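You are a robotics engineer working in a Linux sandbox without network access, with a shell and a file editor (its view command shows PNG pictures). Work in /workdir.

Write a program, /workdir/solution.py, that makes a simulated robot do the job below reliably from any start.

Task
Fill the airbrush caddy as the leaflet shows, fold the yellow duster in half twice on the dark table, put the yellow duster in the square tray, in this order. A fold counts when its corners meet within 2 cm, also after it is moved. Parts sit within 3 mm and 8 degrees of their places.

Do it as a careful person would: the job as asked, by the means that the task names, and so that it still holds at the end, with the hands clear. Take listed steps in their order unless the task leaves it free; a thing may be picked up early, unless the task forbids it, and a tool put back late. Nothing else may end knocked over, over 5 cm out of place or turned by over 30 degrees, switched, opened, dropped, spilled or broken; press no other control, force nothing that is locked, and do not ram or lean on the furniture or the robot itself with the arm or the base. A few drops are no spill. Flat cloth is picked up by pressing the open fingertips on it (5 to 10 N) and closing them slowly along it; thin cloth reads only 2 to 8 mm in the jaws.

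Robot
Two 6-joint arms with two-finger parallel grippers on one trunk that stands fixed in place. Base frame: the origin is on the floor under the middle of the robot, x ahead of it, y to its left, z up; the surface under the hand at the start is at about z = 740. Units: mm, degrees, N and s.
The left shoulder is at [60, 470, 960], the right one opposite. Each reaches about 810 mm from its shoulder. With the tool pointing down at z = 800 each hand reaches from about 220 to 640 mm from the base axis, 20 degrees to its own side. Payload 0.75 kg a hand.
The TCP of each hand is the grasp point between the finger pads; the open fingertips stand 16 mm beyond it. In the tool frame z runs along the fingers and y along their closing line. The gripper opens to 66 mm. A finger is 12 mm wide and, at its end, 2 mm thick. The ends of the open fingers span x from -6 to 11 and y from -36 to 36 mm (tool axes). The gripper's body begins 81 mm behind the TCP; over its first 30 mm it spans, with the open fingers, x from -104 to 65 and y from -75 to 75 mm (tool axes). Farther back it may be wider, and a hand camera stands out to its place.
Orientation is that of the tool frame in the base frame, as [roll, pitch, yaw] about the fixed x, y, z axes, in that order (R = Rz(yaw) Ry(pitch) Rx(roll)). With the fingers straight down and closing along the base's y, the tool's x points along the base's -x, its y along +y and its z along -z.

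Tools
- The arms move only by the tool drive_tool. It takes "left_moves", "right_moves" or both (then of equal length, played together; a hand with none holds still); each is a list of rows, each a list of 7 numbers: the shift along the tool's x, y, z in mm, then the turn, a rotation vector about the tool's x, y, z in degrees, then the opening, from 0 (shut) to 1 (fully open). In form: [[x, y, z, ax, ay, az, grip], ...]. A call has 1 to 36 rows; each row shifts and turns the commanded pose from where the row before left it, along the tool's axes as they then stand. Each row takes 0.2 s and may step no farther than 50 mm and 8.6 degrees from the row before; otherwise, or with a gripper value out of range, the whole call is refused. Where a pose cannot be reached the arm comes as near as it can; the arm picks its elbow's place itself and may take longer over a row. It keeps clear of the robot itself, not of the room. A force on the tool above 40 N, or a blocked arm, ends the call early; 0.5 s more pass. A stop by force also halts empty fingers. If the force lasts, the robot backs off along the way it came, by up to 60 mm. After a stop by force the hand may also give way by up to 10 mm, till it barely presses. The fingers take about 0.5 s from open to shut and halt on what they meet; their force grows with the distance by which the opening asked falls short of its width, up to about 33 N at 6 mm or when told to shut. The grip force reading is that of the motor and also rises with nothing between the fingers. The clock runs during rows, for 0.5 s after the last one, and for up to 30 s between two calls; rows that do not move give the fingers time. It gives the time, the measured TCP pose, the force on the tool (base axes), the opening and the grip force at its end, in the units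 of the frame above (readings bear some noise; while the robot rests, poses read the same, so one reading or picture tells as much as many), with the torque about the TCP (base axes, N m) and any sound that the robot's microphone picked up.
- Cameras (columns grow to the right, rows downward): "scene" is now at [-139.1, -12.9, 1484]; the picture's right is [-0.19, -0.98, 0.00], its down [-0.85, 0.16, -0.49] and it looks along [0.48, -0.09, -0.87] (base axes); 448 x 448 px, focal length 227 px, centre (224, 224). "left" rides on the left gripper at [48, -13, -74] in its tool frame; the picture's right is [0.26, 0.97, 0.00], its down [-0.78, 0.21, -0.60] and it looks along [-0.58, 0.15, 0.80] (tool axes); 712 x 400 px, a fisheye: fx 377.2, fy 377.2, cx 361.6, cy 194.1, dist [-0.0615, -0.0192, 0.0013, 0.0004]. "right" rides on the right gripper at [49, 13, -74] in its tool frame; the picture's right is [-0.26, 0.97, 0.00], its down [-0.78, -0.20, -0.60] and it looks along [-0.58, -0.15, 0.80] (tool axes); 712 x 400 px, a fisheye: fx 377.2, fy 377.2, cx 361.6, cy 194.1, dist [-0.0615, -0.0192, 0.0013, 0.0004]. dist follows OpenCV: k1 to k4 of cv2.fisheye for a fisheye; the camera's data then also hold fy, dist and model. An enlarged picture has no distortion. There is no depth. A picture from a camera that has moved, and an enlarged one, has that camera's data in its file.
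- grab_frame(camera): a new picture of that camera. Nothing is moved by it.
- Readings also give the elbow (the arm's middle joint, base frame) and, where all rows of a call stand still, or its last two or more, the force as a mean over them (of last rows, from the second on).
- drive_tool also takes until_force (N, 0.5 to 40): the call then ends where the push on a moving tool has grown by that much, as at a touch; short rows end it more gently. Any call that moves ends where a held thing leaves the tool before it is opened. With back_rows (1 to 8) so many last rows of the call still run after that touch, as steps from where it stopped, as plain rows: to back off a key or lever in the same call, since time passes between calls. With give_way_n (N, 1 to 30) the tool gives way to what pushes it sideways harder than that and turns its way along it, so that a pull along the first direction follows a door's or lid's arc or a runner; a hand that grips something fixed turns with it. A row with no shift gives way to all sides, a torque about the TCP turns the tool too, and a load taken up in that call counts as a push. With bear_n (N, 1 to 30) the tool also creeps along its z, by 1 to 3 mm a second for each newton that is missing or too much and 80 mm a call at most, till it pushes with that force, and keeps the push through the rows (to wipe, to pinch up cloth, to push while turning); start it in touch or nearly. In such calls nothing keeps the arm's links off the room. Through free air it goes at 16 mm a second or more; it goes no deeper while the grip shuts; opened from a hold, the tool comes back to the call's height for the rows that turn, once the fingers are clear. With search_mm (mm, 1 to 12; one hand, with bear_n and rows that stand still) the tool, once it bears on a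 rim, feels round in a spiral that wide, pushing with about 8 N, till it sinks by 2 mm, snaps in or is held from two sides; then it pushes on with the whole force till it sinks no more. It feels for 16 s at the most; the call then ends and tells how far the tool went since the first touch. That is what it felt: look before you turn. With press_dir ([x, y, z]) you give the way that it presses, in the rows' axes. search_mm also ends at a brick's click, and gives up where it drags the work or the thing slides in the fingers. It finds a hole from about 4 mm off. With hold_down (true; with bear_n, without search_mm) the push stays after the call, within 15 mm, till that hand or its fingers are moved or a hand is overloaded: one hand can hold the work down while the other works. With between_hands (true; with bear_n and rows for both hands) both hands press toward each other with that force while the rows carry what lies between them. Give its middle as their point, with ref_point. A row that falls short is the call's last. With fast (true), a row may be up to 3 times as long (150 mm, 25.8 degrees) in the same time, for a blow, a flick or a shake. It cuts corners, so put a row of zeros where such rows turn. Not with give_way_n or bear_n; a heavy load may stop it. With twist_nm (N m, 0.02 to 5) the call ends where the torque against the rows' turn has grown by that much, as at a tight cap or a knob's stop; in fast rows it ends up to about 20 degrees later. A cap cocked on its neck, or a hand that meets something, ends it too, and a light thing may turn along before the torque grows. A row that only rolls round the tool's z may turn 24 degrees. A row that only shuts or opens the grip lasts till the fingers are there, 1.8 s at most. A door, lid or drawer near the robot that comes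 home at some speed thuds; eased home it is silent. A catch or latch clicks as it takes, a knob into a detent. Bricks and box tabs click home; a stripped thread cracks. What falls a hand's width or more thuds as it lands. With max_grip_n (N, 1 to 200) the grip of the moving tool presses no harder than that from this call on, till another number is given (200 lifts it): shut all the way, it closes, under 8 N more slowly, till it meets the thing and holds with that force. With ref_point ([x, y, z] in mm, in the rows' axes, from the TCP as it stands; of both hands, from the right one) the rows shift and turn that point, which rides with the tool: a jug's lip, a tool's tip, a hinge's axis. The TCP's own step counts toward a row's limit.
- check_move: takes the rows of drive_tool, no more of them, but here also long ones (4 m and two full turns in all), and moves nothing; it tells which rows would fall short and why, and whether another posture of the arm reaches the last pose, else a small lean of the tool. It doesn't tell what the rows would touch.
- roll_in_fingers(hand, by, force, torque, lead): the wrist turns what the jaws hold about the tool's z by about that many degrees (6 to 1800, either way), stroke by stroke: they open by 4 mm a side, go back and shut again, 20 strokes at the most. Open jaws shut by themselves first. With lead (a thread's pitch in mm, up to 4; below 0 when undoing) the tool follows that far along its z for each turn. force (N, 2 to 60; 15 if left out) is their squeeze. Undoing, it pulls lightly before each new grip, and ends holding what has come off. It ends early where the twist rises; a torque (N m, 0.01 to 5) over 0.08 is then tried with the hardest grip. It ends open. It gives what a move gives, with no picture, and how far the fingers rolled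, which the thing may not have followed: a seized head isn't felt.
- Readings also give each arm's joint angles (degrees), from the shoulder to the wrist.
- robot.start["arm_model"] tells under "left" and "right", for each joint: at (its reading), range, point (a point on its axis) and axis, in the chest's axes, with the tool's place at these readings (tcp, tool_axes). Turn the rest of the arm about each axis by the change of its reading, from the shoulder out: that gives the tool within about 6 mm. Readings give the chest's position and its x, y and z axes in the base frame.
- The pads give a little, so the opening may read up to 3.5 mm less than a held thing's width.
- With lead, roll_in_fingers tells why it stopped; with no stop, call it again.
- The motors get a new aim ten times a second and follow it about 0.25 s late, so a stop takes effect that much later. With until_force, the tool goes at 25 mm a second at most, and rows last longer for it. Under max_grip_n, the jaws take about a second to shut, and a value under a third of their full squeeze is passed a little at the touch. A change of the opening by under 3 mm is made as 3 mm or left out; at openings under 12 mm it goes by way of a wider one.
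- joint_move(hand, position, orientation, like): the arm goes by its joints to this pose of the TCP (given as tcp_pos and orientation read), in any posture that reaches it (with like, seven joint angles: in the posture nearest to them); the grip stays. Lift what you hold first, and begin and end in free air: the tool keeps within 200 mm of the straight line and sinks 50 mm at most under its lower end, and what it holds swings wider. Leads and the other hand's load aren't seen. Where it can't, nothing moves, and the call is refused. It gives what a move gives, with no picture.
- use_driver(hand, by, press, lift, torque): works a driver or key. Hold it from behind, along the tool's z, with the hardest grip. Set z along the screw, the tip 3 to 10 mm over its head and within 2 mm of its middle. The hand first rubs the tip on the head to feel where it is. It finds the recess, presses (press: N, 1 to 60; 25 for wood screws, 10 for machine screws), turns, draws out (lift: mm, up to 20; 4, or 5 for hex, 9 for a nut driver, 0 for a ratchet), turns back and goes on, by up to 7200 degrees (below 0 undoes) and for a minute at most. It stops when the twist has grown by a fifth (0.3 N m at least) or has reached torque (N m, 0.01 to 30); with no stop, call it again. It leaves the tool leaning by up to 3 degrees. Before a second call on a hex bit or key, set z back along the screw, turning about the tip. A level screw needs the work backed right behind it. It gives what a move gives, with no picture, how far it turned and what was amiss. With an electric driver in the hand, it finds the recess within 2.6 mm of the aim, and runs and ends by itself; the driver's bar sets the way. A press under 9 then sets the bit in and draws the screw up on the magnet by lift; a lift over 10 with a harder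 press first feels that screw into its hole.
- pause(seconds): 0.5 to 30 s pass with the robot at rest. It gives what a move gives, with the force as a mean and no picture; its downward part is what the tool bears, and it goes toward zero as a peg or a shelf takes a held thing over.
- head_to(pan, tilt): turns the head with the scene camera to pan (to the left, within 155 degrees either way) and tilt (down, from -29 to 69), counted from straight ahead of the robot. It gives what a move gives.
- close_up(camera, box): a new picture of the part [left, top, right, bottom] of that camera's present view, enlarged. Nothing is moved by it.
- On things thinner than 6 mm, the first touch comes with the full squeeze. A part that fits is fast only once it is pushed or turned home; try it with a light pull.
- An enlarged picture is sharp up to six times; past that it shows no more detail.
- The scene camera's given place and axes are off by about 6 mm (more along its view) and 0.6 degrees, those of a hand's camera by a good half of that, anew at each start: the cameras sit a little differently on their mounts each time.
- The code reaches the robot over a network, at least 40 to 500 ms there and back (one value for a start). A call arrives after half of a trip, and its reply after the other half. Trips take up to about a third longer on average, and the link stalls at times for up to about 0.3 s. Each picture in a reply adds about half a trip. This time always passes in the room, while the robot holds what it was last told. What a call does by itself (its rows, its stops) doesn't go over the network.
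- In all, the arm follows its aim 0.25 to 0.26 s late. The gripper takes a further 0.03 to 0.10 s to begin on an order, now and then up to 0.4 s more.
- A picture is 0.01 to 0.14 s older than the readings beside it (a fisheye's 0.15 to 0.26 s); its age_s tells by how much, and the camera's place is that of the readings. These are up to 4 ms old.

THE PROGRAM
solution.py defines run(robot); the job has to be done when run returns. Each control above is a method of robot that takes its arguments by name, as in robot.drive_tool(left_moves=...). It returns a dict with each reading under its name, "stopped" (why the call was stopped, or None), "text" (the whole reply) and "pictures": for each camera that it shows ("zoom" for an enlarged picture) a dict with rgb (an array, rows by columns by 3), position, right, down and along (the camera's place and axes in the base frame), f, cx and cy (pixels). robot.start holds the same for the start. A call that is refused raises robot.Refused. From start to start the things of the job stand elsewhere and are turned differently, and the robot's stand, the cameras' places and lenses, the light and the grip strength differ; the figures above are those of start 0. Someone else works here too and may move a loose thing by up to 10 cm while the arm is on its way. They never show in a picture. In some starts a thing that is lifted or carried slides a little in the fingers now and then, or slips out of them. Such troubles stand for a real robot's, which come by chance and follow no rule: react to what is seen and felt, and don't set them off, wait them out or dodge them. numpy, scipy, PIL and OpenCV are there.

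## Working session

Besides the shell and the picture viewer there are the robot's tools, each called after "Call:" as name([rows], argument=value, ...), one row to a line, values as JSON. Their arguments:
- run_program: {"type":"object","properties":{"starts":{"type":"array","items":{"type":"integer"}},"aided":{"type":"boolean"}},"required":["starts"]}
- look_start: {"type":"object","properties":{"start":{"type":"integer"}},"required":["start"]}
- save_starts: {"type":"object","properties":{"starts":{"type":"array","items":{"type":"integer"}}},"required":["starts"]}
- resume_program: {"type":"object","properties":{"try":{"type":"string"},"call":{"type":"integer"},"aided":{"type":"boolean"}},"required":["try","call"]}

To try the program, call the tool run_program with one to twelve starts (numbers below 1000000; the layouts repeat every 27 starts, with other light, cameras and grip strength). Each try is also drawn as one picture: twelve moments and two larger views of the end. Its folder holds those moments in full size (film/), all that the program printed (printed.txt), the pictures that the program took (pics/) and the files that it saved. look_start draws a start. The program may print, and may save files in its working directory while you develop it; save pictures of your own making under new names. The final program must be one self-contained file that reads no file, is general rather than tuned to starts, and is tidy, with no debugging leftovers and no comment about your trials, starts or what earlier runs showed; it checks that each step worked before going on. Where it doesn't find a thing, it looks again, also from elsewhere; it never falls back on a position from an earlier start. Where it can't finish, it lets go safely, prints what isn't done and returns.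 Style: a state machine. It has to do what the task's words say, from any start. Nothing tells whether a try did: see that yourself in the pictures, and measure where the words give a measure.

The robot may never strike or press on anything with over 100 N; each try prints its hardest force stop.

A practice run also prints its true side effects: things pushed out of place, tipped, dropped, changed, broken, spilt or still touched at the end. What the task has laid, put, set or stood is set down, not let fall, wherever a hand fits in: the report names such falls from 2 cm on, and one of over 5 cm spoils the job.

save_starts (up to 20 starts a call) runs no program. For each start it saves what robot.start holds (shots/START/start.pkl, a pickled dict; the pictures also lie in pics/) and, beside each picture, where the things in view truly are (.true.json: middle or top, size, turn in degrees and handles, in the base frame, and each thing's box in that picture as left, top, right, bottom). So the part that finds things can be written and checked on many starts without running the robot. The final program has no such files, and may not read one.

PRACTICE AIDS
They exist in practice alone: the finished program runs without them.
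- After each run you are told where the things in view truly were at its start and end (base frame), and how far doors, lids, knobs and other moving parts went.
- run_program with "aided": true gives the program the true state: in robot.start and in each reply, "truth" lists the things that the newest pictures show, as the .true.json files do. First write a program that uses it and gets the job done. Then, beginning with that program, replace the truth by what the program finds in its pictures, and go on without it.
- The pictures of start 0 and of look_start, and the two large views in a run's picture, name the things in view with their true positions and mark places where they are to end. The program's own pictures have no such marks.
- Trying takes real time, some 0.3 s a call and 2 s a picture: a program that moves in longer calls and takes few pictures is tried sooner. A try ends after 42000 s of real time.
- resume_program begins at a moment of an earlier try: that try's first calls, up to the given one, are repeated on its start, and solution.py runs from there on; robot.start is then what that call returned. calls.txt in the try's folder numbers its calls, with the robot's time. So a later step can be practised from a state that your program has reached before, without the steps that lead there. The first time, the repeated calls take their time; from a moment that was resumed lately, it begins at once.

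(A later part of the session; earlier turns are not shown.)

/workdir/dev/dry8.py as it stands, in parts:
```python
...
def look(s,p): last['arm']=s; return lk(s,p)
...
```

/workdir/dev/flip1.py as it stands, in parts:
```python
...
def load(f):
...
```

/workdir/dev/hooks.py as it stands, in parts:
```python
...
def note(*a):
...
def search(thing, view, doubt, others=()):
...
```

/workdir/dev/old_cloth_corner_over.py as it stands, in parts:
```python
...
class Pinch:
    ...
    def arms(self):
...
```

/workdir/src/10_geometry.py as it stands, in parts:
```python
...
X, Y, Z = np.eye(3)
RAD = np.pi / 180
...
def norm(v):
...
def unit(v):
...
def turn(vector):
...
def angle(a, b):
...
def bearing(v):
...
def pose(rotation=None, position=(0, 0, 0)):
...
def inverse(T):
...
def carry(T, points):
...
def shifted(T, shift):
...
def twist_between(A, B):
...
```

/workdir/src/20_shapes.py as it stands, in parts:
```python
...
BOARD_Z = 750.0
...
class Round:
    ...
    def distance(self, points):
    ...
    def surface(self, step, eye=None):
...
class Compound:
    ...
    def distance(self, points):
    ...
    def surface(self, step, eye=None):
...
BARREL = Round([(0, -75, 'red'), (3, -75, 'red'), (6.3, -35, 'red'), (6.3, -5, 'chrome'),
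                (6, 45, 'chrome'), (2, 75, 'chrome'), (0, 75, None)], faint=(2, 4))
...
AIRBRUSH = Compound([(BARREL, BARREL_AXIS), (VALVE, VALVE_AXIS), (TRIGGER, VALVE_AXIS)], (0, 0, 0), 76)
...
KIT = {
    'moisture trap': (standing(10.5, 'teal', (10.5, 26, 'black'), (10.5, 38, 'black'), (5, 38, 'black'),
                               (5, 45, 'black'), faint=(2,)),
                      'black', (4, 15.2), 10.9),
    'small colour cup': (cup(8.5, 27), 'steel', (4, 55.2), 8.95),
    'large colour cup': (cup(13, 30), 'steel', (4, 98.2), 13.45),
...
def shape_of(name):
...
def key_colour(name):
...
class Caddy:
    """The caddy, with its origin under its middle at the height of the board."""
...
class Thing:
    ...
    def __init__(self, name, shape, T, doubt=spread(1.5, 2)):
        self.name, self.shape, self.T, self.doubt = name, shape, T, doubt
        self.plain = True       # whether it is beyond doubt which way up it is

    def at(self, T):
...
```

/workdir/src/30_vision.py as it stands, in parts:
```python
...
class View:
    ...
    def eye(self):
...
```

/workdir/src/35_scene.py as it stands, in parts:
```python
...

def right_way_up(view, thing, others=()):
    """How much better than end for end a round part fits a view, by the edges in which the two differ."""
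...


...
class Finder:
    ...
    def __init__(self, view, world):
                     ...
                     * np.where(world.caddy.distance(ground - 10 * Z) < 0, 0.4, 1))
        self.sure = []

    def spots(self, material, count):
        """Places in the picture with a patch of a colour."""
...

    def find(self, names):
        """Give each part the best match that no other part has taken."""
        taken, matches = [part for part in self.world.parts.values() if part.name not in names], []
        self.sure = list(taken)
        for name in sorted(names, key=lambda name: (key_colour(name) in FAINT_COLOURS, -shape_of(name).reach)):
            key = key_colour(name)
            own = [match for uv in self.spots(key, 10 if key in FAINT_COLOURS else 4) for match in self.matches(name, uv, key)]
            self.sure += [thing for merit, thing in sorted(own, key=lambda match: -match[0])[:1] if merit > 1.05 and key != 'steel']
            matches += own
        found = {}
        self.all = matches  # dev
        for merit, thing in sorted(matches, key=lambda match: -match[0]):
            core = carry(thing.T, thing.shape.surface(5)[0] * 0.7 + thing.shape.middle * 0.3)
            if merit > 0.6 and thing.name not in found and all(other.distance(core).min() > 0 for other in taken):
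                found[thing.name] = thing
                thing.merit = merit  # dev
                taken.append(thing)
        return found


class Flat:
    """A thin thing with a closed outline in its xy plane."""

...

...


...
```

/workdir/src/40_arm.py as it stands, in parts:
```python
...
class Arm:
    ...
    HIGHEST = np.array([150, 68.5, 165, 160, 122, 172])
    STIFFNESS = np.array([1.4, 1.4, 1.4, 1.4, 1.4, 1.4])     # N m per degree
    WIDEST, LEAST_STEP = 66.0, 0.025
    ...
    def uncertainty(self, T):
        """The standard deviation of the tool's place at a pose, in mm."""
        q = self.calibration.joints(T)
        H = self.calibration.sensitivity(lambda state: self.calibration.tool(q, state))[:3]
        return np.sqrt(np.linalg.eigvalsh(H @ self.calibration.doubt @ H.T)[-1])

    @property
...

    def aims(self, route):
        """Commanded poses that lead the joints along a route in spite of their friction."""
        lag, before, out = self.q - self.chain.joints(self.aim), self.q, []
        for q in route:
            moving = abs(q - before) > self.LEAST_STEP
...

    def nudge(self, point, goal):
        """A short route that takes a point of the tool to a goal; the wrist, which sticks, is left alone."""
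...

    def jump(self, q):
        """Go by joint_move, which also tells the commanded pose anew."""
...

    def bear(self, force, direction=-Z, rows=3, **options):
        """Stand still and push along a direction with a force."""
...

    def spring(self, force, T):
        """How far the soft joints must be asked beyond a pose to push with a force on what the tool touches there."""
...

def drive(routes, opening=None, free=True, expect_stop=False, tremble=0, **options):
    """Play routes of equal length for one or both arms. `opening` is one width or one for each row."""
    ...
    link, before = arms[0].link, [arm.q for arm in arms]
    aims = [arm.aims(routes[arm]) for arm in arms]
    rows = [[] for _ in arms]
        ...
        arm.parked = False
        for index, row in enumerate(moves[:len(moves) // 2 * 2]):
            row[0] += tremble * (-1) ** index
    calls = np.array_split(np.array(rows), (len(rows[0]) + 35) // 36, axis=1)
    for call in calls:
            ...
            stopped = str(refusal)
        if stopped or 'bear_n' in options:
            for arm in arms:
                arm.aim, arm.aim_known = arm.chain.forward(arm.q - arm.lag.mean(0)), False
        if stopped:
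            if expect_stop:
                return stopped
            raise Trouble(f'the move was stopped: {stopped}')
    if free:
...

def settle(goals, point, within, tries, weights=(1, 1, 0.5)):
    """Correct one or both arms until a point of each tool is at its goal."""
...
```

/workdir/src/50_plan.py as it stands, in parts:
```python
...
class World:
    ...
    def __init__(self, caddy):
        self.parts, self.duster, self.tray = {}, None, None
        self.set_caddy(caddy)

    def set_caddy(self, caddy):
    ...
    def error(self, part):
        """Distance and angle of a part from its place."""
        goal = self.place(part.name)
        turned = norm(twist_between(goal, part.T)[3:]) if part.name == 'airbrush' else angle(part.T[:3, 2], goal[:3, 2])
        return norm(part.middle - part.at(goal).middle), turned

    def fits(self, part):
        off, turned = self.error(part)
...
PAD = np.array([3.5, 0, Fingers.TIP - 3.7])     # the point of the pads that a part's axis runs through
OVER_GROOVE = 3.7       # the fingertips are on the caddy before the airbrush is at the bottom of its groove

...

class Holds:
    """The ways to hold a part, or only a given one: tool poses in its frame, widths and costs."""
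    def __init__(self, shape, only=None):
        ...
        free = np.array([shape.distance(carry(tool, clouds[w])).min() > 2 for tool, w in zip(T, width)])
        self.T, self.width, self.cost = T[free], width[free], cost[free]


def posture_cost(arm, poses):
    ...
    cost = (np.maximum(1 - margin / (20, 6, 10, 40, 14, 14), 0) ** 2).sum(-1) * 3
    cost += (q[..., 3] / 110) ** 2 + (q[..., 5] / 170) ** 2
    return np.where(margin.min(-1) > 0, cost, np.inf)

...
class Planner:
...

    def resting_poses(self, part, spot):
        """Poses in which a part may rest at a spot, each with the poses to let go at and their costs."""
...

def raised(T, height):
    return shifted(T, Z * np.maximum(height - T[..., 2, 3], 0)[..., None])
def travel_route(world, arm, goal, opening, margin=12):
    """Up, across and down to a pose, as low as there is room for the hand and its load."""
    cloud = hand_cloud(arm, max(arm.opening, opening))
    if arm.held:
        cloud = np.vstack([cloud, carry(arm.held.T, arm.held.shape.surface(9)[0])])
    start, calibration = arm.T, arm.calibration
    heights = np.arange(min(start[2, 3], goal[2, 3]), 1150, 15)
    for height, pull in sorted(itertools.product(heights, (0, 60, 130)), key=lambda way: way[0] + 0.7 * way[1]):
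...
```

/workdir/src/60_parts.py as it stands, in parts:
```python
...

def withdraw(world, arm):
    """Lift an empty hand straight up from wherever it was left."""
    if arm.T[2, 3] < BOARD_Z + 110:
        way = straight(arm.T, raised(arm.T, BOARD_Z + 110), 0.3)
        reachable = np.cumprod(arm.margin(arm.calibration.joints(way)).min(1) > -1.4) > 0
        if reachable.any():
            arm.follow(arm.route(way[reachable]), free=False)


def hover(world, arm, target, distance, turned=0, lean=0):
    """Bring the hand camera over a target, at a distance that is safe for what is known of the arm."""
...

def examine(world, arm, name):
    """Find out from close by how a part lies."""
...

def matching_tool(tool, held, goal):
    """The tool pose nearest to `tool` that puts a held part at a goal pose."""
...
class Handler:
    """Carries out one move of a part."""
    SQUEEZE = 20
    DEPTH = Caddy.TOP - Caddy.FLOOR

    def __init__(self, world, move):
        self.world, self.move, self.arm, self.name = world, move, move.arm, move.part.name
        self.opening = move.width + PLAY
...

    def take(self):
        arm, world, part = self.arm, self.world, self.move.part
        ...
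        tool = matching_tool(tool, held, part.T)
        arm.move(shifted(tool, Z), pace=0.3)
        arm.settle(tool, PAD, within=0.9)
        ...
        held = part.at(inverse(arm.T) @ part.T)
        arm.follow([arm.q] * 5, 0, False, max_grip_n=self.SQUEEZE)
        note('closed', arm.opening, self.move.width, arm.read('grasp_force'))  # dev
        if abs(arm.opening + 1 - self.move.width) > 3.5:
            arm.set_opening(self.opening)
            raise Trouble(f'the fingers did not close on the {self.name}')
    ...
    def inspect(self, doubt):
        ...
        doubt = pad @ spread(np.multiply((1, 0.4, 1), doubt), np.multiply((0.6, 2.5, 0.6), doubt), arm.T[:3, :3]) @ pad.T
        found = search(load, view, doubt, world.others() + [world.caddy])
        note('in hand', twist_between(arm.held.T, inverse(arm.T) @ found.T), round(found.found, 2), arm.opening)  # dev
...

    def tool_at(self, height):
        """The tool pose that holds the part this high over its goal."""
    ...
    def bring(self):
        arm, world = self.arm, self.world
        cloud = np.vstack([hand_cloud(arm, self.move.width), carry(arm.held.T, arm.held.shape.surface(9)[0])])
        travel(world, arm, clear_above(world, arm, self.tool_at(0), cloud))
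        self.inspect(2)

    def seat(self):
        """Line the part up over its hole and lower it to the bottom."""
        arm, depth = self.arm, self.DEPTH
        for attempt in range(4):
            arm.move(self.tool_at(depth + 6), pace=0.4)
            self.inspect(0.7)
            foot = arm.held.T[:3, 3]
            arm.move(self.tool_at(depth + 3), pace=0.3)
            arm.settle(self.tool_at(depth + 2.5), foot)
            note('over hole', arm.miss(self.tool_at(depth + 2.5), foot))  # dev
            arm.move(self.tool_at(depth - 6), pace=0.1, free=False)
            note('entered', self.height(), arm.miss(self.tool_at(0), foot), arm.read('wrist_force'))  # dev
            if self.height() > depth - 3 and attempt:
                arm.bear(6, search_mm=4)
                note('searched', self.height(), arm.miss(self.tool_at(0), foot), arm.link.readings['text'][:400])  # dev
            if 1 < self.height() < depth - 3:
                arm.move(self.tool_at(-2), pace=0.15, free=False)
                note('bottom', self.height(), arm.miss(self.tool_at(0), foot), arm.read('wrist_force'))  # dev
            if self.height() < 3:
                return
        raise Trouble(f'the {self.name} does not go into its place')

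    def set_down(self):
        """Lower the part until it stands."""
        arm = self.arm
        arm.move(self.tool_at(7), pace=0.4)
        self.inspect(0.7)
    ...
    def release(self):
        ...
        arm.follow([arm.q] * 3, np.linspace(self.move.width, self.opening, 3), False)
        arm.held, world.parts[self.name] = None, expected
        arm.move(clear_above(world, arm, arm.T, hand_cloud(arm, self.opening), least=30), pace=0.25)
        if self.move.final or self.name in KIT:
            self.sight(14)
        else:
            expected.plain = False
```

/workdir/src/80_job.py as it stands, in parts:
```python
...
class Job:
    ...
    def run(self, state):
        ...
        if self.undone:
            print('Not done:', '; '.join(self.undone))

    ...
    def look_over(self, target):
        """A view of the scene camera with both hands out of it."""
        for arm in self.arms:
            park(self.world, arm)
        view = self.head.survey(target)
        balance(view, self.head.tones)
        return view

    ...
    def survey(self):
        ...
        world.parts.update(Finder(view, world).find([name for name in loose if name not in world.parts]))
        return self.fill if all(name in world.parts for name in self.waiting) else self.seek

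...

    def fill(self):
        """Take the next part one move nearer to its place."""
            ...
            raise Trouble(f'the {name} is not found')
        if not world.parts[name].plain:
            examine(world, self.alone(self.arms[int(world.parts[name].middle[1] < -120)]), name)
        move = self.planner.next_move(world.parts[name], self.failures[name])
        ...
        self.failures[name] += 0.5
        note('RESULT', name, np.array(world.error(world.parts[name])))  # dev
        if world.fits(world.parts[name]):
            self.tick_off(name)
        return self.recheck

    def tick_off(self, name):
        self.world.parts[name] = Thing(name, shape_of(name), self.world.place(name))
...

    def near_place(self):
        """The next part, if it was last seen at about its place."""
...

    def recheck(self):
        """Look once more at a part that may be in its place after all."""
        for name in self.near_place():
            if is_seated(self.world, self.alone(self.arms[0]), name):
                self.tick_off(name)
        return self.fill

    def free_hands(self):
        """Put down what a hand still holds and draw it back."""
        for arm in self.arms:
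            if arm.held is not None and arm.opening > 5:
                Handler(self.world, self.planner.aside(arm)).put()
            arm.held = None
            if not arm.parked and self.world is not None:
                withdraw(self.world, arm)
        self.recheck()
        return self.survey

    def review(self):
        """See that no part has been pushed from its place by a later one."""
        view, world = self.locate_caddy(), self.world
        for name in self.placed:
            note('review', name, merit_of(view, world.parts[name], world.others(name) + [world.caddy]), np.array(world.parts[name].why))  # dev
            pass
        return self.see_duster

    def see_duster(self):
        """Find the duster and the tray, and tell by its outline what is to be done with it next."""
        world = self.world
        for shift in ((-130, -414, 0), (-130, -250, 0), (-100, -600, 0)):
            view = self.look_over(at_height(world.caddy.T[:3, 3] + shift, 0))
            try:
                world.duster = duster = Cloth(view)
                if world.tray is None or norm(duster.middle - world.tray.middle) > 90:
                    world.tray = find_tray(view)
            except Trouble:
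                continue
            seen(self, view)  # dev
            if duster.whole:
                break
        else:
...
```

```bash
cd /workdir; cp -r src dev/src_before_026; python - <<'E'
def edit(p, *pairs):
    s=open(p).read()
    for a,b in pairs:
        if isinstance(a,tuple):
            i=s.index(a[0]); j=s.index(a[1],i) if a[1] else len(s); s=s[:i]+b+s[j:]
        else:
            assert s.count(a)==1,(p,a,s.count(a)); s=s.replace(a,b)
    open(p,'w').write(s)
open('dev/ed.py','w').write('''def edit(p, *pairs):
    p='/workdir/src/'+p; s=open(p).read()
    for a,b in pairs:
        if isinstance(a,tuple):
            i=s.index(a[0]); j=s.index(a[1],i) if a[1] else len(s); s=s[:i]+b+s[j:]
        else:
            assert s.count(a)==1,(p,a,s.count(a)); s=s.replace(a,b)
    open(p,'w').write(s)
''')
edit('src/40_arm.py',
("""    def aims(self, route):
        \"\"\"Commanded poses that lead the joints along a route in spite of their friction.\"\"\"
        lag, before, out = self.q - self.chain.joints(self.aim), self.q, []
""","""    def aims(self, route, relax):
        \"\"\"Commanded poses that lead the joints along a route in spite of their friction.
        With `relax`, joints that have no way to go are commanded so that they stay well stuck.\"\"\"
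        lag, before, out = self.q - self.chain.joints(self.aim), self.q, []
        if relax:
            lag[2:] = self.lag.mean(0)[2:]
"""),
(("    def nudge(self","    def jump(self"),'''    def levers(self, q, point):
        """How a point of the tool moves for a degree of each joint."""
        places = [carry(self.calibration.tool(q + step), point) for step in np.vstack([np.zeros(6), np.eye(6) / 10])]
        return 10 * (places[1:] - places[0]).T

    def nudge(self, point, goal):
        """A short route that takes a point of the tool to a goal; the wrist, which sticks, is left alone."""
        J = self.levers(self.q, point)[:, :3]
        step = np.r_[np.linalg.solve(J.T @ J + 0.3 * np.eye(3), J.T @ (goal - carry(self.T, point))), 0, 0, 0]
        return self.q + step * np.array([[0.5], [1]])

    def shoulder_step(self, point, goal):
        """The step of the two shoulder joints, which alone move smoothly, that takes a point of the tool to the height
        and bearing of a goal; and by how much it then falls short of the goal."""
        step, outward = np.zeros(6), unit((goal - self.chain.shoulder) * (1, 1, 0))
        for _ in range(2):
            *turns, short = np.linalg.solve(np.c_[self.levers(self.q + step, point)[:, :2], outward],
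                                            goal - carry(self.calibration.tool(self.q + step), point))
            step[:2] += turns
        return step, short

    def line_up(self, point, goal, height):
        """Hold a point of the tool at a height over a goal, so that the shoulder's lift alone lowers it onto that."""
        for _ in range(7):
            (step, short), J = self.shoulder_step(point, goal), self.levers(self.q, point)
            note('  line', short, step[0] * norm(J[:, 0]), carry(self.T, point)[2] - goal[2], self.q - self.chain.joints(self.aim))  # dev
            if abs(short) < 0.55 and abs(step[0]) * norm(J[:, 0]) < 0.4:
                return
            fixes = np.array([np.linalg.solve(J[:, [0, 1, joint]], goal - carry(self.T, point) - J @ step) for joint in (2, 3, 4)])
            joint = 2 + np.argmin(abs(fixes[:, 2]) * (3, 1.3, 1))
            away = np.zeros(6)
            if abs(short) >= 0.55:
                step[[0, 1, joint]] += np.clip(fixes[joint - 2], -3, 3)
                # A joint that sticks ends where it should only at the end of a brisk move.
                away[joint] = 1.3 * np.sign(J[2, joint])
            step[1] += height / J[2, 1]
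            step[1] *= abs(step[1] * J[2, 1]) > 2
            self.follow(self.q + step + np.outer((1, 1, 0) if away.any() else (0,), away), relax=True)

'''),
("""        q = self.calibration.joints(T)
        reach = np.array([self.calibration.tool(q + step)[:3, 3] - T[:3, 3] for step in np.eye(6)]) / RAD / 1000
        return reach @ force / self.STIFFNESS
""","""        return force @ self.levers(self.calibration.joints(T), np.zeros(3)) / RAD / 1000 / self.STIFFNESS
"""),
(("    def bear(self","    def spring(self"),""),
("STIFFNESS = np.array([1.4, 1.4, 1.4, 1.4, 1.4, 1.4])     # N m per degree","STIFFNESS = 1.4     # N m per degree"),
("expect_stop=False, tremble=0, **options","expect_stop=False, relax=False, **options"),
("arm.aims(routes[arm])","arm.aims(routes[arm], relax)"),
("""        for index, row in enumerate(moves[:len(moves) // 2 * 2]):
            row[0] += tremble * (-1) ** index
""",""),
("if stopped or 'bear_n' in options:\n            for arm in arms:\n                arm.aim, arm.aim_known = arm.chain.forward(arm.q - arm.lag.mean(0)), False\n        if stopped:\n",
 "if stopped:\n            for arm in arms:\n                arm.aim, arm.aim_known = arm.chain.forward(arm.q - arm.lag.mean(0)), False\n"),
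("(\"\"\"" if False else "def settle(goals, point, within, tries, weights=(1, 1, 0.5)):","def settle(goals, point, within, tries, weights=(1, 1, 0.5)):"),
)
edit('src/20_shapes.py',
("        self.plain = True       # whether it is beyond doubt which way up it is\n","        self.plain = True       # whether it is beyond doubt what it is and which way up\n        self.merit = 1.0        # how well it explained the view that it was found in\n"))
edit('src/35_scene.py',
(("    def find(self, names):","class Flat:"),'''    def find(self, names):
        """Give each part the best match that no other part has taken."""
        taken, matches = [part for part in self.world.parts.values() if part.name not in names], []
        self.sure = list(taken)
        for name in sorted(names, key=lambda name: (key_colour(name) in FAINT_COLOURS, -shape_of(name).reach)):
            key = key_colour(name)
            own = [match for uv in self.spots(key, 10 if key in FAINT_COLOURS else 4) for match in self.matches(name, uv, key)]
            self.sure += [thing for merit, thing in sorted(own, key=lambda match: -match[0])[:1] if merit > 1.05 and key != 'steel']
            matches += own
        found = {}
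        self.all = matches  # dev
        for merit, thing in sorted(matches, key=lambda match: -match[0]):
            core = carry(thing.T, thing.shape.surface(5)[0] * 0.7 + thing.shape.middle * 0.3)
            disproved = any(name == thing.name and norm(spot - thing.middle) < 25 for name, spot in self.world.disproved)
            if merit > (0.85 if disproved else 0.6) and thing.name not in found and all(other.distance(core).min() > 0 for other in taken):
                found[thing.name], thing.merit, thing.plain = thing, merit, thing.plain and merit > 0.85
                taken.append(thing)
        return found


'''),
("""def right_way_up(""","""def apart(a, b):
    \"\"\"By what angle two poses of a part differ, other than about its own axis if it is round.\"\"\"
    return norm(twist_between(a.T, b.T)[3:]) if a.shape is AIRBRUSH else angle(a.T[:3, 2], b.T[:3, 2])


def right_way_up("""))
edit('src/50_plan.py',
("        self.parts, self.duster, self.tray = {}, None, None\n","        self.parts, self.duster, self.tray = {}, None, None\n        self.disproved = []     # names and places of matches that a closer look did not bear out\n"),
(("        goal = self.place(part.name)\n        turned =","    def fits("),"""        placed = part.at(self.place(part.name))
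        return norm(part.middle - placed.middle), apart(part, placed)

"""),
("""        self.T, self.width, self.cost = T[free], width[free], cost[free]
""","""        if shape is not AIRBRUSH and shape.height < 35:
            # Seen from straight above, a short part does not show how it leans.
            sight = unit(T[:, :3, :3] @ HAND_CAMERA + T[:, :3, 3] - shape.middle)
            cost = cost + 2.5 * np.clip((sight[:, 2] - np.cos(20 * RAD)) / 0.04, 0, 1)
        self.T, self.width, self.cost = T[free], width[free], cost[free]
"""),
("OVER_GROOVE = 3.7","HAND_CAMERA = np.array([48.0, 0, -74])\nOVER_GROOVE = 3.7"),
("    cost += (q[..., 3] / 110) ** 2 + (q[..., 5] / 170) ** 2\n","    cost += (q[..., 3] / 110) ** 2 + (q[..., 5] / 170) ** 2 + (np.maximum(48 - q[..., 2], 0) / 16) ** 2\n"),
(("    def resting_poses(self","def raised("),'''    def rests(self, part, spot, as_it_lies=False):
        """Poses in which a part may rest at a spot, each with the poses to let go at and their costs."""
        if as_it_lies:
            attitudes = [turn(Z * heading) @ part.T[:3, :3] for heading in range(0, 360, 30)]
            rests = [pose(rotation, spot - rotation @ part.shape.middle) for rotation in attitudes]
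            sunk = spot[2] - carry(rests[0], part.shape.surface(3)[0])[:, 2].min()
            rests = [shifted(T, Z * sunk) for T in rests]
            return [(T, [(T, 0)]) for T in rests if self.world.has_room(part.at(T))]
        if part.shape is AIRBRUSH:
            flat = [pose(turn(Z * heading), spot + Z * BARREL.radius) for heading in range(30, 390, 30)]
            return [(T, [(self.rolled(T, roll), roll / 25) for roll in (0, 25, 50, 68)]) for T in flat if self.world.has_room(part.at(T))]
        return [(pose(position=spot), [(pose(position=spot), 0)])]

    @staticmethod
    def rolled(T, roll):
        """The airbrush with its valve raised; let go so, it rolls back by itself."""
        return shifted(T, Z * roll / 12) @ pose(turn(X * roll))

    def goal(self, part):
        return shifted(self.world.place(part.name), Z * OVER_GROOVE * (part.shape is AIRBRUSH))

    def next_move(self, part, failures):
        world, goal = self.world, self.goal(part)
        if part.name not in self.holds:
            self.holds[part.name] = Holds(part.shape)
        holds = self.holds[part.name]
        every = np.ones(len(holds.T), bool)
        hold_cost = holds.cost + self.random.uniform(0, 1.5 * failures, len(holds.T))
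        picks = {arm: best_tools(world, arm, part, holds, every, True) for arm in self.arms}
        places = {arm: best_tools(world, arm, part.at(goal), holds, every, True) for arm in self.arms}

        def cheapest(arm, target, placing, extra, final):
            total = picks[arm][0] + placing[0] + hold_cost + extra + (arm is not self.arms[0])
            k = total.argmin()
            return Move(total[k], arm, part, holds.width[k], picks[arm][1][k], target, placing[1][k], final)

        def onward(arm, rest):
            """What the move after this one costs: into the caddy, or a roll of the airbrush onto its other side."""
            placing = places[arm][0]
            if part.shape is AIRBRUSH and rest[2, 2] < 0:
                over = self.rolled(pose(turn(Z * bearing(rest[:3, 0])), rest[:3, 3]), 68)
                placing = best_tools(world, arm, part.at(over), holds, every, False)[0] + self.DETOUR
            return (best_tools(world, arm, part.at(rest), holds, np.isfinite(placing), True)[0] + placing + holds.cost).min()

        best = min((cheapest(arm, goal, places[arm], 0, True) for arm in self.arms), key=lambda move: move.cost)
        floor = self.DETOUR + min(cost.min() for cost, _ in picks.values()) + min(cost.min() for cost, _ in places.values())
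        lying = part.T[2, 2] < (-0.9 if part.shape is AIRBRUSH else 0.3)
        for as_it_lies, (spot, spot_cost) in itertools.product((False, True)[:1 + lying], world.free_spots(part.name)):
            for rest, releases in self.rests(part, spot, as_it_lies):
                if floor + spot_cost + 1.5 + 12 * as_it_lies > best.cost:
                    continue
                ahead = self.DETOUR + spot_cost + min(onward(arm, rest) for arm in self.arms)
                for arm, (release, extra) in itertools.product(self.arms, releases):
                    placing = best_tools(world, arm, part.at(release), holds, picks[arm][0] + ahead + extra < best.cost, False)
                    best = min(best, cheapest(arm, release, placing, ahead + extra, False), key=lambda move: move.cost)
        if not np.isfinite(best.cost):
            raise Trouble(f'no way to take the {part.name}')
        return best

    def rid(self, arm, may_place):
        """A move that puts what the arm already holds into its place, or else down at a free spot."""
        held, tool = arm.held, arm.T
        hold = Holds(held.shape, (inverse(held.T), arm.opening + 1))
        options = [(self.goal(held), 0, True)] * may_place
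        for as_it_lies, (spot, spot_cost) in itertools.product((False, True), self.world.free_spots(held.name)):
            options += [(release, self.DETOUR + spot_cost + extra + 15 * as_it_lies, False)
                        for _, releases in self.rests(held.at(tool @ held.T), spot, as_it_lies) for release, extra in releases]
        best = Move(np.inf, *[None] * 7)
        for goal, extra, final in options:
            if extra < best.cost:
                (cost,), (place,) = best_tools(self.world, arm, held.at(goal), hold, np.ones(1, bool), final)
                best = min(best, Move(cost + extra, arm, held, hold.width[0], None, goal, place, final), key=lambda move: move.cost)
        if not np.isfinite(best.cost):
            raise Trouble(f'no place to put the {held.name} down')
        return best


'''))
edit('src/60_parts.py',
(("def withdraw(","def hover("),'''def withdraw(world, arm):
    """Lift an empty hand straight up from wherever it was left."""
    if arm.T[2, 3] < BOARD_Z + 110:
        way = straight(arm.T, raised(arm.T, BOARD_Z + 110), 0.3)
        way = way[np.cumprod(arm.margin(arm.calibration.joints(way)).min(1) > -1.4) > 0]
        if len(way) and arm.follow(arm.route(way), free=False, expect_stop=True):
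            arm.jump(arm.route(way)[-1])


'''),
(("def examine(","def matching_tool("),'''def weighed(world, view, guess, shift, tilt):
    """A guess at a part's pose, fitted to a close view, with its merit."""
    others, guess = world.others(guess.name), lowered(world, guess, view.eye)
    found = search(guess, view, spread([shift, shift, 1.5], tilt), others)
    seen = lowered(world, guess.at(found.T), view.eye)
    seen.doubt = spread([2.5, 2.5, 1.5], 2.5)
    seen.merit = merit_of(view, guess.at(found.T), others) - oddness(world, seen)
    if seen.shape is not AIRBRUSH and seen.T[2, 2] < 0.5:
        seen.merit += 0.4 * right_way_up(view, guess.at(found.T), others)
    return seen


def readings_of(world, view, part, earlier):
    """The poses that a close view allows for a part, the best first."""
    if part.shape is AIRBRUSH:
        finder = Finder(view, world)
        finder.find([part.name])
        fresh = [thing for _, thing in sorted(finder.found, key=lambda match: -match[0])[:5]]
    else:
        fresh = [part.at(pose(rotation, part.middle - rotation @ part.shape.middle)) for rotation, _ in attitudes(part.shape)[::2]]
    seen = sorted((weighed(world, view, guess, 4, 8) for guess in fresh + earlier), key=lambda thing: -thing.merit)
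    over = [thing.at(thing.T @ pose(turn(X * 180))) if part.shape is AIRBRUSH else end_for_end(thing) for thing in seen[:2]]
    seen += [weighed(world, view, thing, 1.5, 3) for thing in over if part.shape is AIRBRUSH or thing.T[2, 2] > -0.5]
    return sorted((thing for thing in seen if norm(thing.middle - part.middle) < 40), key=lambda thing: -thing.merit)


def examine(world, arm, name):
    """Find out from close by, and from up to three sides, how a part lies."""
    part, views, best = world.parts[name], [], [world.parts[name]]
    for turned, lean in ((0, 0), (-80 * arm.side, 20), (60 * arm.side, 20)):
        hover(world, arm, part.middle, 130 + part.shape.reach, turned, lean)
        views.append(readings_of(world, arm.look(frame_at(part.middle, part.shape.reach + 22)), part, best[:3]))
        merits = {thing: np.mean([max([0.4] + [other.merit for other in seen if apart(thing, other) < 14]) for seen in views])
                  + thing.merit / 100 for thing in sum(views, [])}
        best = []
        for thing in sorted(merits, key=merits.get, reverse=True):
            best += [thing] * all(apart(thing, other) > 20 for other in best)
        merit, rival = ([merits[thing] for thing in best] + [0, 0])[:2]
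        note('  examined', name, merit, rival, *[np.r_[thing.middle, thing.T[:3, 2]] for thing in best[:2]])  # dev
        if merit > 0.85 and (merit - rival) * len(views) > 0.2:
            break
    if merit < 0.7:
        world.disproved.append((name, part.middle))
        raise Trouble(f'the {name} is not where it was seen')
    world.parts[name] = best[0]


def is_seated(world, arm, name):
    """Whether the hand camera, from one of a few sides, sees a part in its place."""
    part, others = Thing(name, shape_of(name), world.place(name)), world.others(name)
    for turned, lean in ((0, 25), (-60 * arm.side, 20), (50 * arm.side, 0)):
        hover(world, arm, part.middle, 150 + part.shape.reach, turned, lean)
        view = arm.look(frame_at(part.middle, part.shape.reach + 40))
        arm.observe(view, world.caddy, others + [part])
        seen = arm.observe(view, part, others + [world.caddy])
        note('  seated', name, seen and merit_of(view, seen, others + [world.caddy]), seen and np.array(world.error(seen)))  # dev
        if seen is not None and world.fits(seen) and merit_of(view, seen, others + [world.caddy]) > 0.7:
            return True
    return False


'''),
("    SQUEEZE = 20\n","    SQUEEZE = 30\n"),
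("    DEPTH = Caddy.TOP - Caddy.FLOOR\n","    DEPTH = Caddy.TOP - Caddy.FLOOR\n    # Where beside the hole's middle to aim, try by try: away from the hand camera, and across its view.\n    SCATTER = [(0, 0), (0, 0), (1.2, 0), (-1.2, 0), (0, 1.1), (0, -1.1), (2.4, 0), (-2.4, 0)]\n"),
(("    def take(self):","        arm.move(shifted(tool, Z), pace=0.3)"),'''    def rest_of(self, seen):
        """A part as it was seen, but no more than a little off what it rests on."""
        drop = lowered(self.world, seen, self.arm.calibration.camera(self.arm.q)[:3, 3]).middle - seen.middle
        self.world.parts[self.name] = seen.at(shifted(seen.T, unit(drop) * np.clip(norm(drop) - 2, 0, 4) * (drop[2] > 0)))
        return self.world.parts[self.name]

    def take(self):
        arm, world, part = self.arm, self.world, self.move.part
        held = part.at(inverse(self.move.pick) @ part.T)
        unsure = arm.uncertainty(self.move.pick)
        tool, wide = self.move.pick, min(self.opening + 24, arm.WIDEST)
        roomy = self.opening + next((more for more in (8, 4) if world.clearance(tool[None], hand_cloud(arm, self.opening + more), self.name)[0] > 5), 0)
        travel(world, arm, clear_above(world, arm, tool, hand_cloud(arm, wide), least=38 + 3 * unsure), wide)
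        tool = matching_tool(tool, held, self.sight(10 + 2 * unsure).T)
        arm.move(shifted(tool, Z * 24), roomy)
        arm.settle(shifted(tool, Z * 24), within=1.5)
        part = self.sight(8)
        if world.error(part)[0] > 8:
            part = self.rest_of(part)
        tool = matching_tool(tool, held, part.T)
'''),
("        arm.follow([arm.q] * 5, 0, False, max_grip_n=self.SQUEEZE)\n","        arm.follow([arm.q] * 6, 0, False, max_grip_n=self.SQUEEZE)\n"),
("        if abs(arm.opening + 1 - self.move.width) > 3.5:\n","        if abs(arm.opening + 1.5 - self.move.width) > 4:\n"),
(("        found = search(load, view, doubt, world.others() + [world.caddy])","    def tool_at("),'''        others, pads = world.others() + [world.caddy], arm.T @ pose(position=PAD)
        found = search(load, view, doubt, others)
        if found.found < 0.55:
            turned = [search(load.at(pads @ pose(turn(Y * by)) @ inverse(pads) @ load.T), view, doubt + spread(1, 3), others)
                      for by in (0, -12, 12, -24, 24, -38, 38)]
            found = max([found] + [each for each in turned if each.found > found.found + 0.08], key=lambda each: each.found)
        note('in hand', twist_between(arm.held.T, inverse(arm.T) @ found.T), round(found.found, 2), arm.opening)  # dev
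        if found.found < 0.35 and self.move.final:
            raise Trouble(f'the {self.name} is not seen in the fingers')
        if found.found >= 0.35:
            arm.held = load.at(inverse(arm.T) @ found.T)
        if self.move.final and norm(twist_between(self.move.place, self.tool_at(0))[3:]) > 14:
            raise Trouble(f'the {self.name} has turned in the fingers')

'''),
(("    def seat(self):","    def set_down("),'''    def seat(self):
        """Line the part up over its hole and lower it to the bottom; where it meets the rim, look and try again."""
        arm, depth = self.arm, self.DEPTH
        for attempt, (farther, aside) in enumerate(self.SCATTER):
            arm.move(self.tool_at(depth + 5), pace=0.4)
            self.inspect(1.2 if attempt else 0.7)
            foot, view = arm.held.T[:3, 3], unit(-arm.T[:3, 0] * (1, 1, 0))
            rim = self.move.goal[:3, 3] + Z * depth + view * farther + np.cross(Z, view) * aside
            if angle(arm.T[:3, :3] @ arm.held.T[:3, 2], Z) > 1.8 or norm((rim - carry(arm.T, foot))[:2]) > 6:
                arm.move(self.tool_at(depth + 5), pace=0.3)
            arm.line_up(foot, rim, 4.5)
            step, short = arm.shoulder_step(foot, rim)
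            note('over hole', attempt, short, step[0], self.height() - depth, angle(arm.T[:3, :3] @ arm.held.T[:3, 2], Z))  # dev
            if self.height() > depth - 2:
                lift = Y[[0, 1, 0, 0, 0, 0]] * (step[1] - 6 / arm.levers(arm.q, foot)[2, 1])
                arm.follow(arm.q + np.outer(np.linspace(0, 1, 7)[1:], lift), free=False, relax=True)
            note('entered', self.height(), arm.miss(self.tool_at(0), foot), arm.read('wrist_force'))  # dev
            for beyond in (2, 9):
                if self.height() > 1.5 and (beyond == 2 or self.height() < depth - 3):
                    arm.move(self.tool_at(-beyond), pace=0.15, free=False)
                    note('bottom', self.height(), arm.miss(self.tool_at(0), foot), arm.read('wrist_force'))  # dev
            if self.height() < 5:
                return
        raise Trouble(f'the {self.name} does not go into its place')

'''))
edit('src/35_scene.py',("        found = {}\n        self.all = matches  # dev\n","        found, self.found = {}, matches\n        self.all = matches  # dev\n"),
("        self.sure = []\n\n    def spots","        self.sure, self.found = [], []\n\n    def spots"))
edit('src/80_job.py',
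(("        return self.fill if all(name in world.parts for name in self.waiting)","    def fill(self):"),'''        return self.seek if self.missing() else self.fill

    def missing(self):
        """The parts that are not found, or only faintly after a faint match has proved wrong."""
        parts, misled = self.world.parts, [name for name, _ in self.world.disproved]
        return [name for name in self.waiting if name not in parts or (name in misled and parts[name].merit < 0.85)]

    def seek(self):
        """Look for missing parts to both sides, then from above with a hand camera."""
        world, missing = self.world, self.missing()
        spots = carry(world.caddy.T, [(x, y, 0) for y in (0, -190, 190, -380) for x in (-190, -20)])
        for index, target in enumerate(self.WORK_AREA[1:] + list(spots)):
            if index < 2:
                view = self.look_over(target)
            else:
                arm = self.alone(self.arms[int(target[1] < -100)])
                hover(world, arm, target, 300)
                view = arm.look(frame_at(target, 130))
            for name, part in Finder(view, world).find(missing).items():
                if name not in world.parts or part.merit > world.parts[name].merit:
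                    world.parts[name] = part
            missing = [name for name in missing if name not in world.parts or world.parts[name].merit < 0.8]
            if not missing:
                break
        return self.fill

'''),
("        if not world.parts[name].plain:\n","        if not world.parts[name].plain or self.failures[name] >= 2:\n"),
(("        note('RESULT', name","    def tick_off("),'''        return self.recheck

'''),
(("    def near_place(self):","    def see_duster("),'''    def recheck(self):
        """Tick the next part off if it was last seen in its place, or near it and a closer look shows it there."""
        for name in self.waiting[:1]:
            part = self.world.parts.get(name)
            note('RESULT', name, part and np.array(self.world.error(part)), part and part.plain)  # dev
            if part is not None and self.world.error(part)[0] < 6:
                if (part.plain and self.world.fits(part)) or is_seated(self.world, self.alone(self.arms[0]), name):
                    self.tick_off(name)
        return self.fill

    def free_hands(self):
        """Put down what a hand still holds and draw it back."""
        for arm in self.arms:
            if arm.held is not None and arm.opening > 5:
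                name = arm.held.name
                arm.move(clear_above(self.world, arm, arm.T, load_cloud(arm), least=5), pace=0.3, free=False)
                Handler(self.world, self.planner.rid(arm, self.failures[name] < 2.5 and not self.failures['free_hands'])).put()
            arm.held = None
            if not arm.parked and self.world is not None:
                withdraw(self.world, arm)
        self.failures['free_hands'] = 0
        if self.world is not None:
            self.recheck()
        return self.survey

    def review(self):
        """See that every part is still in its place, and give those that were left out a second round."""
        view, world = self.locate_caddy(), self.world
        self.failures['review'] += 1
        if self.failures['review'] > 2:
            return self.see_duster
        for name in list(self.placed):
            merit = merit_of(view, world.parts[name], world.others(name) + [world.caddy])
            note('review', name, merit, np.array(world.parts[name].why))  # dev
            if merit < 0.72 and not is_seated(world, self.alone(self.arms[0]), name):
                self.placed.remove(name)
        for name in set(self.PARTS) - set(self.placed):
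            self.failures[name] = min(self.failures[name], 3)
        return self.survey if self.waiting else self.see_duster

'''),
("""        for arm in self.arms:
            park(self.world, arm)
        return None
""","""        for arm in self.arms:
            if arm.held is None:
                park(self.world, arm)
        return None
"""),
("            print('Not done:', '; '.join(self.undone))","            print('Not done:', '; '.join(dict.fromkeys(self.undone)))"))
edit('src/60_parts.py',
("""        cloud = np.vstack([hand_cloud(arm, self.move.width), carry(arm.held.T, arm.held.shape.surface(9)[0])])
        travel(world, arm, clear_above(world, arm, self.tool_at(0), cloud))
""","""        travel(world, arm, clear_above(world, arm, self.tool_at(0), load_cloud(arm)))
"""),
("        arm.held, world.parts[self.name] = None, expected\n","        arm.held, world.parts[self.name], expected.plain = None, expected, False\n"),
("""        if self.move.final or self.name in KIT:
            self.sight(14)
        else:
            expected.plain = False
""","""        if self.move.final or (self.name in KIT and expected.T[2, 2] > 0.9):
            self.sight(14)
"""))
edit('src/50_plan.py',
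("class Holds:",'''def load_cloud(arm, opening=0):
    """Points on a hand and on what it holds."""
    cloud = hand_cloud(arm, max(arm.opening, opening))
    return cloud if arm.held is None else np.vstack([cloud, carry(arm.held.T, arm.held.shape.surface(9)[0])])


class Holds:'''),
("""    cloud = hand_cloud(arm, max(arm.opening, opening))
    if arm.held:
        cloud = np.vstack([cloud, carry(arm.held.T, arm.held.shape.surface(9)[0])])
    start, calibration = arm.T, arm.calibration
""","""    start, calibration, cloud = arm.T, arm.calibration, load_cloud(arm, opening)
"""))
E
cat dev/fake.py | head -60; cat dev/dry8.py | head -40
```

```text
import pickle,json,sys,os,time
os.environ.setdefault('OPENBLAS_NUM_THREADS','1')
os.makedirs('/tmp/fake',exist_ok=True); os.chdir('/tmp/fake'); open('notes.txt','w')
G={}; exec(compile(open('/workdir/solution.py').read(),'/workdir/solution.py','exec'),G); globals().update(G)
class Fake:
    class Refused(Exception): pass
    def __init__(s,run):
        n=int(run.split('start')[1])%27; s.tiles=pickle.load(open(f'/workdir/dev/cache/{run}.pkl','rb'))[0]; s.k=-1
        s.start=pickle.load(open(f'/workdir/shots/{n}/start.pkl','rb')); s.r={k:v for k,v in s.start.items() if k!='pictures'}; s.aim={}; s.t=0; s.width=10; s.pics=0
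        s.truth=[t for c in('scene','left','right') for t in json.load(open(f'/workdir/shots/{n}/pics/000_{c}.true.json'))['things']]
    def put(s,h,T):
        c=Chain(1 if h=='left' else -1); s.aim[h]=T; q=c.joints(T); assert abs(c.forward(q)-T).max()<8,('reach',q)
        old=np.delete(s.r[h+'_joint angles'],2); w=np.array([.3,.7,.5,.25,.15,.35]); b=np.array([0,1.2,.5,0,0,0])
        s.r[h+'_joint angles']=np.insert(np.clip(old,q+b-w,q+b+w),2,0)
    def rep(s,**k): return dict(s.r,stopped=None,text='',time_s=s.t,truth=s.truth,**k)
    def joint_move(s,hand,position,orientation,like=None): s.t+=2; s.put(hand,pose(Rotation.from_euler('xyz',orientation,degrees=True).as_matrix(),position)); return s.rep()
    def head_to(s,**k): return s.rep()
    def grab_frame(s,camera): return s.rep(pictures=s.start['pictures'])
    def close_up(s,camera,box):
        if camera=='scene': s.k+=1; return s.rep(pictures={'zoom':s.tiles[s.k%6]})
        s.pics+=1; s.t+=.5; return s.rep(pictures={'zoom':dict(s.start['pictures'][camera],rgb=np.zeros((712,712,3),'u1'),cx=356,cy=356)})
    def drive_tool(s,**k):
        for h in('left','right'):
            rows=k.get(h+'_moves',[]); assert len(rows)<=36
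            for r in rows:
                assert norm(r[:3])<=50 and norm(r[3:6])<=8.6
                s.put(h,s.aim[h]@pose(turn(r[3:6]),r[:3])); s.r[h+'_opening']=r[6]*66 or s.width
        s.t+=.2*max(len(k.get(h+'_moves',[])) for h in('left','right'))+.8
        return s.rep()
real=G['_search']
G['search']=lambda thing,view,doubt,others=():Fit(thing.T,np.eye(6)*50,1.,100)
em=View.edge_match
View.edge_match=lambda s,t,o=():em(s,t,o) if s.hand is None else 1
def ex(world,arm,name): hover(world,arm,world.parts[name].middle,130+world.parts[name].shape.reach); p=world.parts[name]; p.plain=True; p.T=pose(turn(Z*bearing(p.T[:3,0])),(*p.T[:2,3],756.3)) if name=='airbrush' and ex.n else p.T; ex.n+=name=='airbrush'
G['examine']=ex
G['pickle']=type('P',(),{'dump':lambda *a:0}); G['board_tones']=lambda v,w,f=board_tones:f(v,w) if v.hand is None else None; G['balance']=lambda v,r:setattr(v,'balance',r)
init=Handler.__init__
def hi(s,w,m): init(s,w,m); s.arm.link.robot.width=m.width
Handler.__init__=hi
if __name__=='__main__':
    for n in sys.argv[1:]:
        ex.n=0; note('=====',n); f=Fake(n); t=time.time(); G['run'](f); print(n,'sim',round(f.t),'pics',f.pics,'cpu',round(time.time()-t))
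from fake import *
CENTRES={0:(422,-174),1:(472,-124),2:(472,-74),3:(472,-174),4:(422,-74),5:(522,-24),6:(422,-24),8:(522,26),9:(472,-24),10:(522,-124),18:(422,27),21:(422,-124),26:(522,-124)}
RealCloth=Cloth
def fake_cloth(c,sx,sy,h=-1.3):
    d=object.__new__(RealCloth); k=np.array([(-1,-1,0),(1,-1,0),(1,1,0),(-1,1,0)])*(sx/2,sy/2,0)@turn(Z*h).T+(*c,741); d.corners=k; d.middle=k.mean(0); d.area=sx*sy; d.whole=True; d.size=np.array([sx,sy])
    d.outline=np.vstack([np.linspace(k[i],k[(i+1)%4],200) for i in range(4)]); d.heading=h; return d
for k in('probe','mark','dump','save_job','record','seen'): G[k]=lambda *a,**k:None
last={}
def cc(view,near,out,reach=0):
    if view is not None and view.hand is not None:
        arm=last['arm']; loc=carry(inverse(view.T),near); off=np.arctan2(norm(loc[:2]),loc[2]); L=arm.lens
        uv=unit(loc[:2])*off*(1+np.polyval([*L['dist'][::-1],0],off**2))*L['f']+(L['cx'],L['cy']); last.setdefault('v',[]).append(int(uv[1]))
    last['c']=near; return near
G['cloth_corner']=cc; G['cloth_rim']=lambda v,e:e[None]; Head.glance=lambda s,p:None
lk=Arm.look
def look(s,p): last['arm']=s; return lk(s,p)
Arm.look=look
lg,tk=Pinch.let_go,Pinch.take
def let(s): last['att']=s.attitudes.ravel().astype(int).tolist(); last['grip']=s.leans.astype(int).tolist(); lg(s); s.arms[0].link.robot.width=0.
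def take(s,p): s.arms[0].link.robot.width=4; tk(s,p)
Pinch.let_go,Pinch.take=let,take
def lo(s,t):
    for a in s.arms: park(s.world,a)
Job.look_over=lo
import traceback
def after(s,t,state): out.append(f"FAIL {t} "+' '.join(x.name+str(x.lineno) for x in traceback.extract_tb(t.__traceback__)[2:7])); [park(None,a) for a in s.arms]; return s.see_duster
Job.after=after
exec(sys.argv[1]) if len(sys.argv)>1 else 0
for n,c in CENTRES.items():
    if len(sys.argv)>2 and str(n) not in sys.argv[2].split(','): continue
    open('notes.txt','w'); t0=time.time()
    f=Fake('005_start6'); job=Job(f); job.world=w=World(pose(None,(c[0]+130,c[1]+314,750))); tray=Thing('tray',TRAY,pose(None,(c[0],c[1]-271,740))); G['find_tray']=lambda v:tray
    for name in Job.PARTS: w.parts[name]=Thing(name,shape_of(name),w.place(name))
    job.placed=list(Job.PARTS)
    for a in job.arms: park(None,a); a.calibrated=True
    y=np.clip(-110,c[1]-271+(206 if c[0]<500 else 186),c[1]+314-235); x=max(c[0]-25,422); out=[]
    seq=[fake_cloth((c[0]+12,c[1]+27) if n==26 else c,263,260),fake_cloth((x,y),260,133,0),fake_cloth((max(c[0]-50,420),max(y,c[1]-271+200)),135,133,0),fake_cloth((c[0],c[1]-271),135,135)]
    def nxt(v):
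        if 'grip' in last: out.append(f"{last['grip']}{last['att']} v{last.get('v')}")
        last.clear(); return seq.pop(0)
```

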